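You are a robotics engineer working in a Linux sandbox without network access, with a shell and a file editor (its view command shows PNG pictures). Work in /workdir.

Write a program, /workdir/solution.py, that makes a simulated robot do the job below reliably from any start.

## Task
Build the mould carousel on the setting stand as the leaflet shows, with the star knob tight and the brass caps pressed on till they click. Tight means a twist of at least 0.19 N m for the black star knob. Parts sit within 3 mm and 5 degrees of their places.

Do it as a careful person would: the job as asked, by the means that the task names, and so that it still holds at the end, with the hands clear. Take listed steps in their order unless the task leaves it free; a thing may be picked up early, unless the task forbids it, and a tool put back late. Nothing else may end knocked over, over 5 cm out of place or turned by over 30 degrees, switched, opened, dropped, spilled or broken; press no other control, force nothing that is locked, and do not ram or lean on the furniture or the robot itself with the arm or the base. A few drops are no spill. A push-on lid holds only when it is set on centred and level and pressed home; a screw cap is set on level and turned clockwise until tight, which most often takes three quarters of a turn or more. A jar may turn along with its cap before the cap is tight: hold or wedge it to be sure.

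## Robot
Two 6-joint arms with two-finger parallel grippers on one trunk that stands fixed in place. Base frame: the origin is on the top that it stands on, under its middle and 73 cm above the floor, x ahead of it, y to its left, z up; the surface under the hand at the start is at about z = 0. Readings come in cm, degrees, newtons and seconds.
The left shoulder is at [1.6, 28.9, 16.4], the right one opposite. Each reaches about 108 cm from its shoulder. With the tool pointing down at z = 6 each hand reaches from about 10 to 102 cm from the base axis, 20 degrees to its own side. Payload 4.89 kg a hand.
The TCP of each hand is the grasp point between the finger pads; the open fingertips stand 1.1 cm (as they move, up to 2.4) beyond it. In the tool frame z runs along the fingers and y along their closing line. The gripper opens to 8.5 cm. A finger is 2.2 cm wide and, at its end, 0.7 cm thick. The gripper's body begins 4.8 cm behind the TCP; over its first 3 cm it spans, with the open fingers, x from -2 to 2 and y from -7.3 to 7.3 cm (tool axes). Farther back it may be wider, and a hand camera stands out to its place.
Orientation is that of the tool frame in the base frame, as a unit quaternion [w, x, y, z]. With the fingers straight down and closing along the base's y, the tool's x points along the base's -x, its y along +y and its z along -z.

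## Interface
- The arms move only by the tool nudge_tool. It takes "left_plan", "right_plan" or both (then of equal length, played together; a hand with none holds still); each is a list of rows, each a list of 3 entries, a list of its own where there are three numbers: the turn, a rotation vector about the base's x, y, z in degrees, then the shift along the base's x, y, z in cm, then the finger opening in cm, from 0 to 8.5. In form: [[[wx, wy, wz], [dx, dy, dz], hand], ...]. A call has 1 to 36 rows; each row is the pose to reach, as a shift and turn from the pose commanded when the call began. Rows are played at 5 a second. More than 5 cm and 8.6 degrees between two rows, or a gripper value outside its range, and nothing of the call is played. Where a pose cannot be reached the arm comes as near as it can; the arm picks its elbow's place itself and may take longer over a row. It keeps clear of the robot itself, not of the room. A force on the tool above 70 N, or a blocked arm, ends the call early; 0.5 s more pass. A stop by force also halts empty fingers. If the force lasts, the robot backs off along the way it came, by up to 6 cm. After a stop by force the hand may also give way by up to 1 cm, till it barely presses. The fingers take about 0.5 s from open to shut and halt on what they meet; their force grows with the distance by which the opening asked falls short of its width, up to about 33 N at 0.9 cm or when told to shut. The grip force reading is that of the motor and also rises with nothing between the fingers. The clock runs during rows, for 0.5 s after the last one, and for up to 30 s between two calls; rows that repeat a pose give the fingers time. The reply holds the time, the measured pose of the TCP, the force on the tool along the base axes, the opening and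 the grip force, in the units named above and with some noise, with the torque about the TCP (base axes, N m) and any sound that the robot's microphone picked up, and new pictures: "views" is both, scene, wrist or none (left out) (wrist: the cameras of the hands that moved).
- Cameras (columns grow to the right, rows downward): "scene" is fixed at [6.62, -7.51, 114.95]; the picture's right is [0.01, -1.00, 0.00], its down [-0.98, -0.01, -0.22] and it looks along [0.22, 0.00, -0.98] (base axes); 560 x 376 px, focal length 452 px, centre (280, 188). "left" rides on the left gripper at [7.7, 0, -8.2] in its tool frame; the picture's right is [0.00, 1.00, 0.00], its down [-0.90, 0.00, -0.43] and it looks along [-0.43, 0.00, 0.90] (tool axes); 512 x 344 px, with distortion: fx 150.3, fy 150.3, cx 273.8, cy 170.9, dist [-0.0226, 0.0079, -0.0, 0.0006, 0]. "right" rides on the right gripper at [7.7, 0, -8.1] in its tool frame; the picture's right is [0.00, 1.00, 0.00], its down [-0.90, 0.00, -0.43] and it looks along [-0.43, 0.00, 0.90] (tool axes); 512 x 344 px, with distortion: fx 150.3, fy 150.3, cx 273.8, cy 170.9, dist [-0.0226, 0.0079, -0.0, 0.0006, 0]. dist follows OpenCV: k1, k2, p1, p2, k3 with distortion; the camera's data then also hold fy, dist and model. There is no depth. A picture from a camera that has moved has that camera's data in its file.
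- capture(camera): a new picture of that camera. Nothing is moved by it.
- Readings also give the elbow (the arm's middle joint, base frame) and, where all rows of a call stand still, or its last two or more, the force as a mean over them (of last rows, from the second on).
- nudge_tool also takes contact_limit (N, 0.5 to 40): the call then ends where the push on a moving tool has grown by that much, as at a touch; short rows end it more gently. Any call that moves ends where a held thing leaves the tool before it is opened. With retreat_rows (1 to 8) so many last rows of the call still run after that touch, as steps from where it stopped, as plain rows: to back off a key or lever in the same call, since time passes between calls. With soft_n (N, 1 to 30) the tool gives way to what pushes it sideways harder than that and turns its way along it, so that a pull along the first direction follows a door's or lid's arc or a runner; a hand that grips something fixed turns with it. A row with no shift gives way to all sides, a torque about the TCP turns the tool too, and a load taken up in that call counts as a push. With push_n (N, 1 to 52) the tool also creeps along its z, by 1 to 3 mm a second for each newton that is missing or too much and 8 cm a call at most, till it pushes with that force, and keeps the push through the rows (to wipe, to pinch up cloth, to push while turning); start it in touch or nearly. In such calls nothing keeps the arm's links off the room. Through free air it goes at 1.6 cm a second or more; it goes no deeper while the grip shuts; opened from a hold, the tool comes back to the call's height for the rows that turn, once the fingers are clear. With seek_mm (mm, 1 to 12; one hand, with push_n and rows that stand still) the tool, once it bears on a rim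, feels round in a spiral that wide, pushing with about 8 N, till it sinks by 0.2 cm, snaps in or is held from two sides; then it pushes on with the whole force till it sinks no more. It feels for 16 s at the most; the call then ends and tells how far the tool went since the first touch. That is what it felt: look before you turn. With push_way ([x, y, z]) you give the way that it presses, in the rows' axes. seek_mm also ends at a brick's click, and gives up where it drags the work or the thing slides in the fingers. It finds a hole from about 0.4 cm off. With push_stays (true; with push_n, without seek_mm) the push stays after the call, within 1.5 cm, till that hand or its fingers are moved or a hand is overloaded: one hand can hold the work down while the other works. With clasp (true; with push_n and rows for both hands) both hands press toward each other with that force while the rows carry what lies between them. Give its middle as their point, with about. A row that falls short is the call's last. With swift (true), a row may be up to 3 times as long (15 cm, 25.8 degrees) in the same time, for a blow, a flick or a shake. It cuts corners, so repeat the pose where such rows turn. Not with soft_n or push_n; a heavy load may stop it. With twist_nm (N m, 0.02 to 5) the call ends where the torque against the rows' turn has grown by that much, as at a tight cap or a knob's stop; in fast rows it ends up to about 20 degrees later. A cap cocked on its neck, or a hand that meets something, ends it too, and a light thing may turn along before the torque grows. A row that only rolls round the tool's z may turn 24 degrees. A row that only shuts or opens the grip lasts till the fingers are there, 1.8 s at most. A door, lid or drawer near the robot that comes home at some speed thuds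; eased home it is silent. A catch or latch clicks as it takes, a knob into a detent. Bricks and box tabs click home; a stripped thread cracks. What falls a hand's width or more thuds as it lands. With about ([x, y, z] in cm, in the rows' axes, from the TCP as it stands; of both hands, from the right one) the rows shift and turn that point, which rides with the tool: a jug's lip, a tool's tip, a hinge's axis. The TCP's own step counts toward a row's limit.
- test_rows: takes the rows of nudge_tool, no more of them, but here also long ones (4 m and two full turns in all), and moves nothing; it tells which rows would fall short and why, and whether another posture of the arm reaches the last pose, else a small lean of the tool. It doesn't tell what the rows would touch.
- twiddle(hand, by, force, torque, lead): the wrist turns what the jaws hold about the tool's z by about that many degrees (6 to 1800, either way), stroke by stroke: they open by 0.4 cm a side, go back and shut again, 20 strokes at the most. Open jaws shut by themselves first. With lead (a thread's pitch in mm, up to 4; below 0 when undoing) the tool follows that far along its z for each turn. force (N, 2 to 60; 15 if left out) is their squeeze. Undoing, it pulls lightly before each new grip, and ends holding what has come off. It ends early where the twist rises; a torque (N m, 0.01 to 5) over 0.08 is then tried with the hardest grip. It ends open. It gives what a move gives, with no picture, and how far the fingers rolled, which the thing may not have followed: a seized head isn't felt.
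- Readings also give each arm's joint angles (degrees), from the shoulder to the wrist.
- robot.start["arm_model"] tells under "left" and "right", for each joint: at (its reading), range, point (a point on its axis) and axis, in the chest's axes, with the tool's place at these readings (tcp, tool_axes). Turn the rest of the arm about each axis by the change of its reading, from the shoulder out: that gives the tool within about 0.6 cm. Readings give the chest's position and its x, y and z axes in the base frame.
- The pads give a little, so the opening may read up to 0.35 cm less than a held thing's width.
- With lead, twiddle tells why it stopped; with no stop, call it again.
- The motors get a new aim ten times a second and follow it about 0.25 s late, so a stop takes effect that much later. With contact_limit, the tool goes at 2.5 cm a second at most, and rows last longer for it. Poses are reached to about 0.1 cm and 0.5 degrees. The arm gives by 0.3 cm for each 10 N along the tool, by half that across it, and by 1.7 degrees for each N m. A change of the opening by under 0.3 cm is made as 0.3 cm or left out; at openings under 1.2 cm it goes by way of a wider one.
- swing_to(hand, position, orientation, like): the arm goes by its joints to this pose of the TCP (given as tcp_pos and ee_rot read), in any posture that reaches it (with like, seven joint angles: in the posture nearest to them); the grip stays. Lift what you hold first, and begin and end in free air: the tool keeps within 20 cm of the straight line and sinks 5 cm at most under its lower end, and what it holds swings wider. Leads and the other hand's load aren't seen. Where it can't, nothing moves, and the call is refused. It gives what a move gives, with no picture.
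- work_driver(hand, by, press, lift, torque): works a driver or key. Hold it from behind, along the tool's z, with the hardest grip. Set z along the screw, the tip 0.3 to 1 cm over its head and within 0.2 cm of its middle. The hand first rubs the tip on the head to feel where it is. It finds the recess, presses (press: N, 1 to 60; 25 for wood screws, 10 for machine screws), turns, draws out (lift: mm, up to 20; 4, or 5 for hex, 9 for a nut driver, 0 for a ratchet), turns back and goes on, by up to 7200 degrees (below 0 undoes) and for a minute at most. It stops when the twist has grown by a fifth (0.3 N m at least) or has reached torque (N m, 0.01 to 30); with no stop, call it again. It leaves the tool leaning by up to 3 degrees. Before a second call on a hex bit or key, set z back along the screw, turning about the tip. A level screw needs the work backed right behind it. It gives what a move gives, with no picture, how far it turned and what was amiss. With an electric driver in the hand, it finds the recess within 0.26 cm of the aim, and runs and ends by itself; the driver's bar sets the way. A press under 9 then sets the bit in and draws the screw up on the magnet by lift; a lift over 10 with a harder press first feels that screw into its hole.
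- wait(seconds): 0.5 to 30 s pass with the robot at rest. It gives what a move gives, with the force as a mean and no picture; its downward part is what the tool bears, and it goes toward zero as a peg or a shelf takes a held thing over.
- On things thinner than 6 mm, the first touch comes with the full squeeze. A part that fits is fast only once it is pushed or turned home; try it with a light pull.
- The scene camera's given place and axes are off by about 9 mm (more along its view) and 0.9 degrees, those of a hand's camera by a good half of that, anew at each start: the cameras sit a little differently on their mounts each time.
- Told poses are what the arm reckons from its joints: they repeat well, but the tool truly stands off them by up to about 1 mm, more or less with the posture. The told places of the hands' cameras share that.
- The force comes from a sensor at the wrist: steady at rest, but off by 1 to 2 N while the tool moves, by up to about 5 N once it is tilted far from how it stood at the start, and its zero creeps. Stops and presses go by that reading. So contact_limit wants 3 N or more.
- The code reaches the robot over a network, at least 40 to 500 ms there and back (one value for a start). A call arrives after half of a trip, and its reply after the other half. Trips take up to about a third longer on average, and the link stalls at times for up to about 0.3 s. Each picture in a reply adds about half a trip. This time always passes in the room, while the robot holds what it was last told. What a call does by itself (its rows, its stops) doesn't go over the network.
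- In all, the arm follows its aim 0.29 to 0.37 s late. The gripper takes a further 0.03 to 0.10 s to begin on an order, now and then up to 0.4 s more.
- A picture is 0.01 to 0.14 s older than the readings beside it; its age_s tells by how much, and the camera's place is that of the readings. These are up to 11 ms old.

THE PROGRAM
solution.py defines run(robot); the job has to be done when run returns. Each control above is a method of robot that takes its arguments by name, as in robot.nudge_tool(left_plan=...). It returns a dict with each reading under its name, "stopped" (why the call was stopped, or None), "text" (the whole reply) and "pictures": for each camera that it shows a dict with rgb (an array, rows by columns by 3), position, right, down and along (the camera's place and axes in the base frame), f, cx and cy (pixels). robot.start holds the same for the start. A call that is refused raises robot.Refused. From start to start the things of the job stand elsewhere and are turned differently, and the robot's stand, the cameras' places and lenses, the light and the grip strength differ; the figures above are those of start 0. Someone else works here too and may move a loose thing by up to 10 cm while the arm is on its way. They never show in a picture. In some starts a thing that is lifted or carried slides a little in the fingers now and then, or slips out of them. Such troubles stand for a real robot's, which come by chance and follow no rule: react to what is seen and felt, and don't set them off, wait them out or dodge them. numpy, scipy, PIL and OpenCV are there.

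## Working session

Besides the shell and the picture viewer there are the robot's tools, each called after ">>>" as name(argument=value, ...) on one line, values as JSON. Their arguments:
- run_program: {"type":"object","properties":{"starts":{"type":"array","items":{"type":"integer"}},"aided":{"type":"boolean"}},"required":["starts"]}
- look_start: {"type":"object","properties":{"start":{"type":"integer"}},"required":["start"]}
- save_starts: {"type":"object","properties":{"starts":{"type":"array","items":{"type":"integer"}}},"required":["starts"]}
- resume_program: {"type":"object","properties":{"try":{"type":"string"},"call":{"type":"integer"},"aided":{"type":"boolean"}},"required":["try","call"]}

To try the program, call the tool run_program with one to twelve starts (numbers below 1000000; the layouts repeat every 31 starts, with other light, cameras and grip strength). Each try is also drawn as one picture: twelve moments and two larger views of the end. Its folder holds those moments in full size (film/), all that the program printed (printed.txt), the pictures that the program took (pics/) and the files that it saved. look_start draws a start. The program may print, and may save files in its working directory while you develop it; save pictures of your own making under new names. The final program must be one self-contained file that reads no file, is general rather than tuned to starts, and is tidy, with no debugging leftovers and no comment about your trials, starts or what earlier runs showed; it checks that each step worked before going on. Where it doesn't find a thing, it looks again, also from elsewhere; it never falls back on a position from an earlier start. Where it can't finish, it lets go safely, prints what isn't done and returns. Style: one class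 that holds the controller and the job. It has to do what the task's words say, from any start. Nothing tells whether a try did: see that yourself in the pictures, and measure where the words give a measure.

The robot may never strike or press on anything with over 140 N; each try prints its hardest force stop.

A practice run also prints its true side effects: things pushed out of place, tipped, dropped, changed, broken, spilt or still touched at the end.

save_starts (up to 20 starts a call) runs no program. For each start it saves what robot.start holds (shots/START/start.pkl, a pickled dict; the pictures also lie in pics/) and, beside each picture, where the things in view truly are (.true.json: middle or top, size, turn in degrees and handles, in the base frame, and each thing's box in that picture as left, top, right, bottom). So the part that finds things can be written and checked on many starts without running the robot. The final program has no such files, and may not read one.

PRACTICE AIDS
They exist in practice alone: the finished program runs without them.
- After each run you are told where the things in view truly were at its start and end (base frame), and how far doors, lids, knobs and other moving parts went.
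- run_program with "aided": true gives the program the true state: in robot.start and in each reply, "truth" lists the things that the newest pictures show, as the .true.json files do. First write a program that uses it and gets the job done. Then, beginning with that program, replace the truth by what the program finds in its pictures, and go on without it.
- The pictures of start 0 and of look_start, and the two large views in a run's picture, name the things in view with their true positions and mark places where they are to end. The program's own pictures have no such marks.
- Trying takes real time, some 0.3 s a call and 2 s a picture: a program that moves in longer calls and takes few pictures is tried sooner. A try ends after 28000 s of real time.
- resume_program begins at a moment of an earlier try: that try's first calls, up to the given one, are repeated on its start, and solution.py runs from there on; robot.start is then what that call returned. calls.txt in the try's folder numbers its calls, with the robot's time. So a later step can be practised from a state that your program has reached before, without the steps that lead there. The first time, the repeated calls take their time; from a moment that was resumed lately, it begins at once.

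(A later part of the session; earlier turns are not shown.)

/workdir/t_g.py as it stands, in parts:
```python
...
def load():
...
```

View /workdir/tmp/e_scene.png

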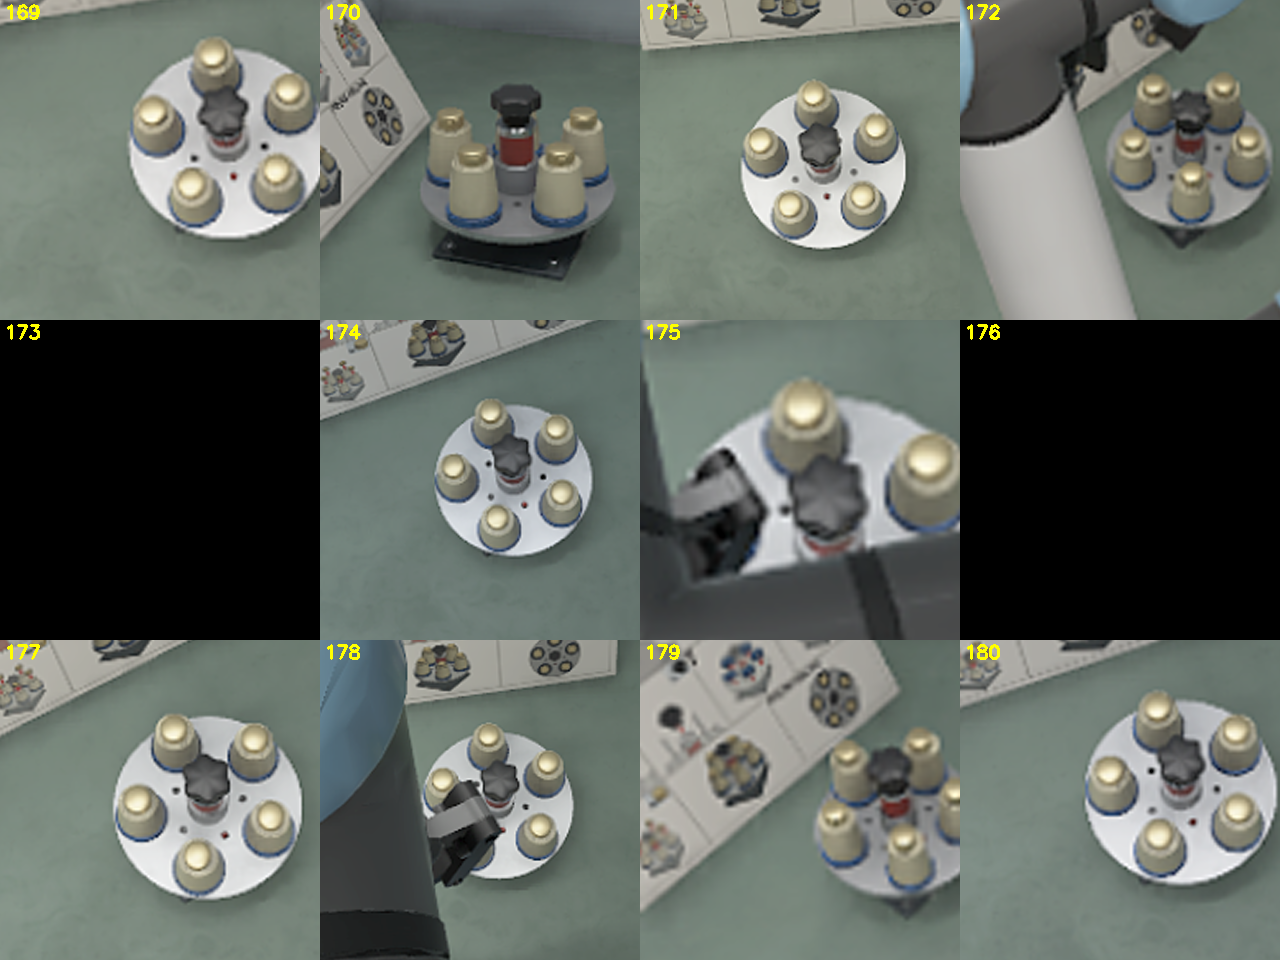

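View /workdir/tmp/e_wrist.png

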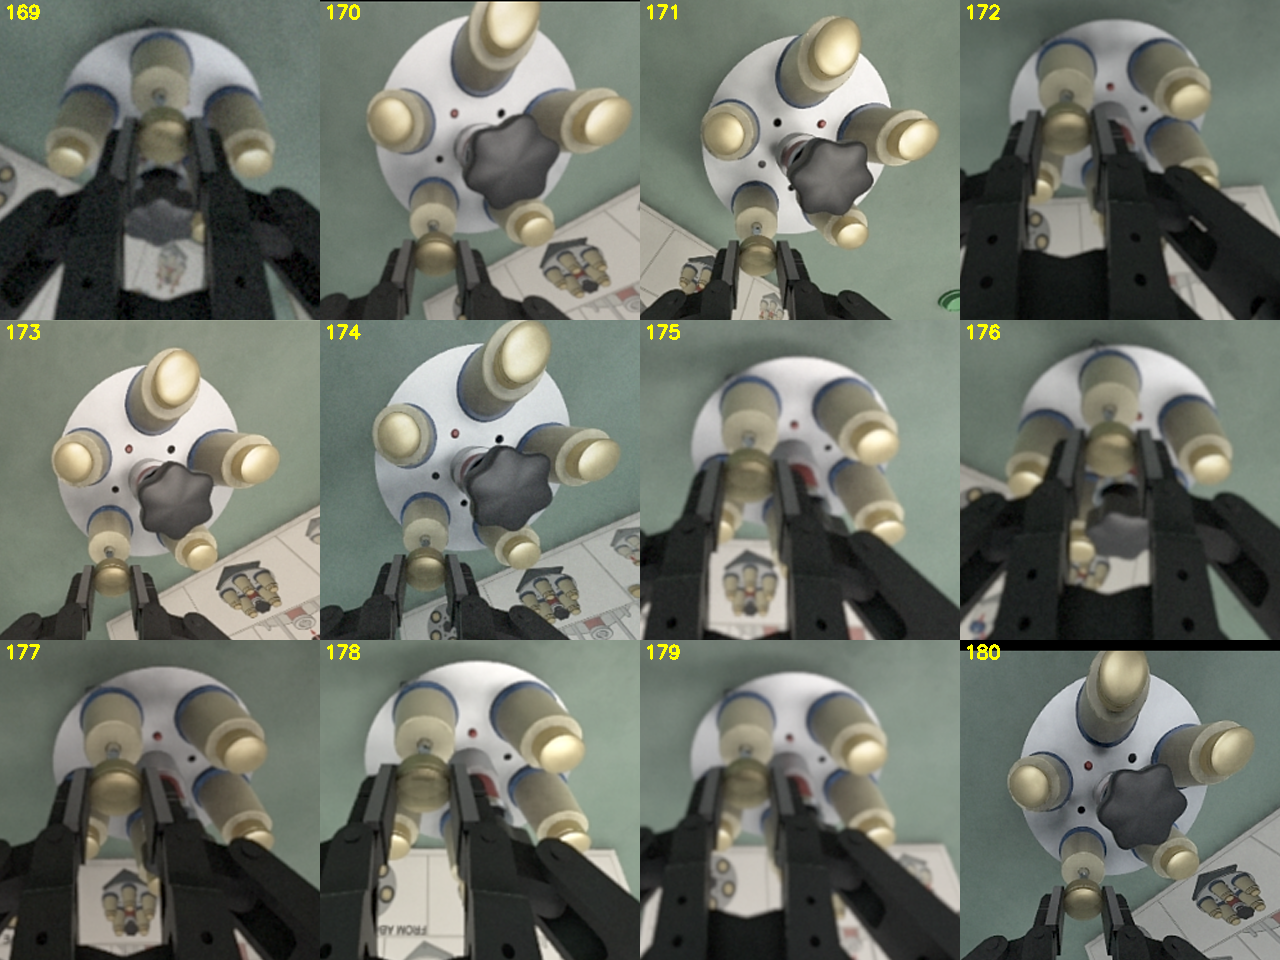

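```bash
cd /workdir && cat > tmp/e3.py <<'EOF'
import glob,cv2,json,numpy as np
def crop(im,c,r,s=320):
    M=np.array([[2*r/s,0,c[0]-r],[0,2*r/s,c[1]-r]])
    return cv2.warpAffine((255*(im/255.)**.7).astype(np.uint8),M,(s,s),flags=cv2.INTER_CUBIC|cv2.WARP_INVERSE_MAP)
I=[]
for n in (170,173,175,176,178):
    big=cv2.imread(f'runs/057_start{n}/film.png')[600:,640:]
    m=(big[...,0]>230)&(big[...,1]<40)&(big[...,2]>230); ys,xs=np.nonzero(m)
    o=crop(big,((xs.min()+xs.max())/2,(ys.min()+ys.max())/2),max(np.ptp(xs),np.ptp(ys))*.65) if len(xs) else np.zeros((320,320,3),np.uint8)
    cv2.putText(o,str(n),(4,18),0,.6,(0,255,255),2); I.append(o)
fs=sorted(glob.glob('runs/057_start176/pics/*.png'),key=lambda f:int(f.split('/')[-1].split('_')[0]))[-70:]
C=[]
for f in fs:
    j=json.load(open(f[:-4]+'.json')); v=np.array([35.7,-11,11.5])-np.array(j['position']); z=v@np.array(j['along'])
    if z<3: continue
    c=np.array([j['cx']+j['f']*(v@np.array(j['right']))/z, j['cy']+j['f']*(v@np.array(j['down']))/z])
    if 40<c[0]<470 and 30<c[1]<190: C.append((np.hypot(*v[:2])/np.linalg.norm(v)-np.linalg.norm(v)/100,f,c,j['f']*8/z))
for _,f,c,r in sorted(C,key=lambda t:-t[0])[:3]:
    o=crop(cv2.imread(f),c,r); cv2.putText(o,'176 '+f.split('/')[-1],(4,18),0,.6,(0,255,255),2); I.append(o)
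while len(I)%4: I.append(0*I[0])
cv2.imwrite('tmp/e3.png',np.vstack([np.hstack(I[i:i+4]) for i in range(0,len(I),4)]))
EOF
python3 tmp/e3.py; grep -c "left the tool" runs/057_start*/printed.txt; grep -c "did not come up" runs/057_start*/printed.txt | tr '\n' ' '; grep -c "hangs" runs/057_start*/printed.txt | tr '\n' ' '; grep -n "did not come up" -B8 solution.py | head -30
```

```text
runs/057_start169/printed.txt:0
runs/057_start170/printed.txt:0
runs/057_start171/printed.txt:0
runs/057_start172/printed.txt:1
runs/057_start173/printed.txt:0
runs/057_start174/printed.txt:0
runs/057_start175/printed.txt:0
runs/057_start176/printed.txt:1
runs/057_start177/printed.txt:0
runs/057_start178/printed.txt:2
runs/057_start179/printed.txt:0
runs/057_start180/printed.txt:0
runs/057_start169/printed.txt:0 runs/057_start170/printed.txt:0 runs/057_start171/printed.txt:0 runs/057_start172/printed.txt:2 runs/057_start173/printed.txt:0 runs/057_start174/printed.txt:0 runs/057_start175/printed.txt:2 runs/057_start176/printed.txt:1 runs/057_start177/printed.txt:0 runs/057_start178/printed.txt:0 runs/057_start179/printed.txt:0 runs/057_start180/printed.txt:0 runs/057_start169/printed.txt:0 runs/057_start170/printed.txt:1 runs/057_start171/printed.txt:1 runs/057_start172/printed.txt:3 runs/057_start173/printed.txt:1 runs/057_start174/printed.txt:0 runs/057_start175/printed.txt:1 runs/057_start176/printed.txt:2 runs/057_start177/printed.txt:0 runs/057_start178/printed.txt:5 runs/057_start179/printed.txt:2 runs/057_start180/printed.txt:1 1456-            self.doubt(thing)
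1457-            raise Setback(f"the fingers did not close on the {thing.kind}")
1458-
1459-    def pick_up(self, hand, thing, way_out, **hold):
1460-        """Notes how a part sits in the fingers and lifts it."""
1461-        self.held = SimpleNamespace(hand=hand, thing=thing, seating=None, propped=False, **hold)
1462-        self.loose, self.trying = [other for other in self.loose if other is not thing], None
1463-        if self.slide(hand, way_out, step=2.0)["stopped"] or not self.gripping(hand, thing.kind):
1464:            raise Setback(f"the {thing.kind} did not come up with the hand")
```

View /workdir/tmp/e3.png

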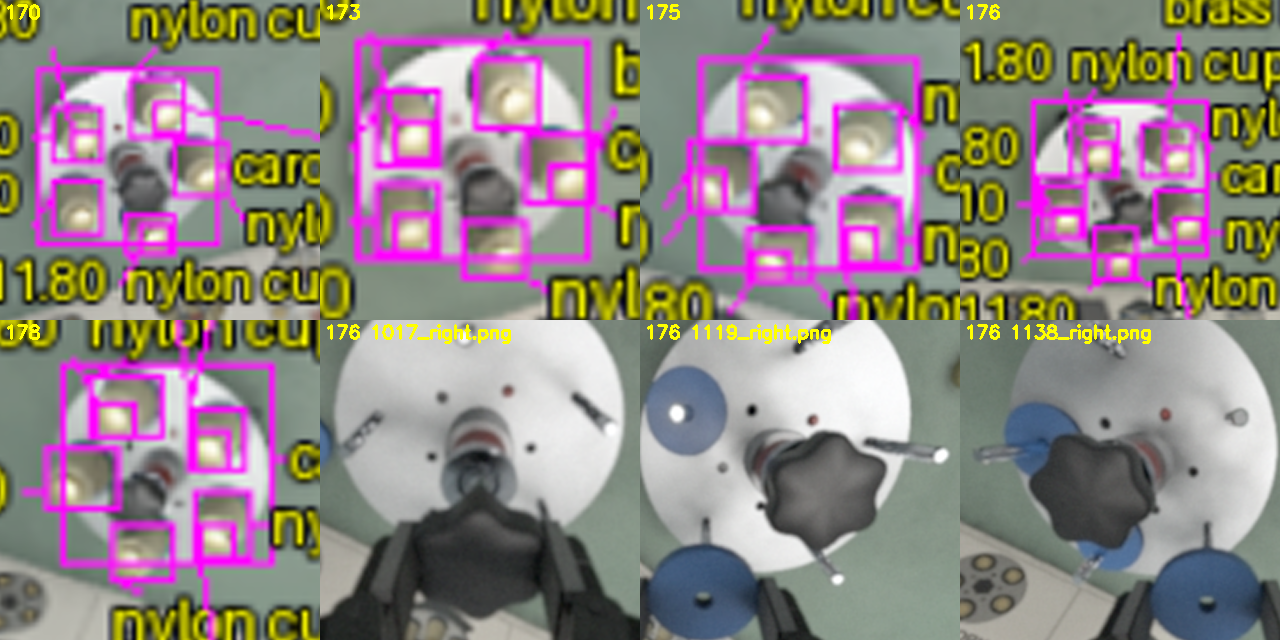

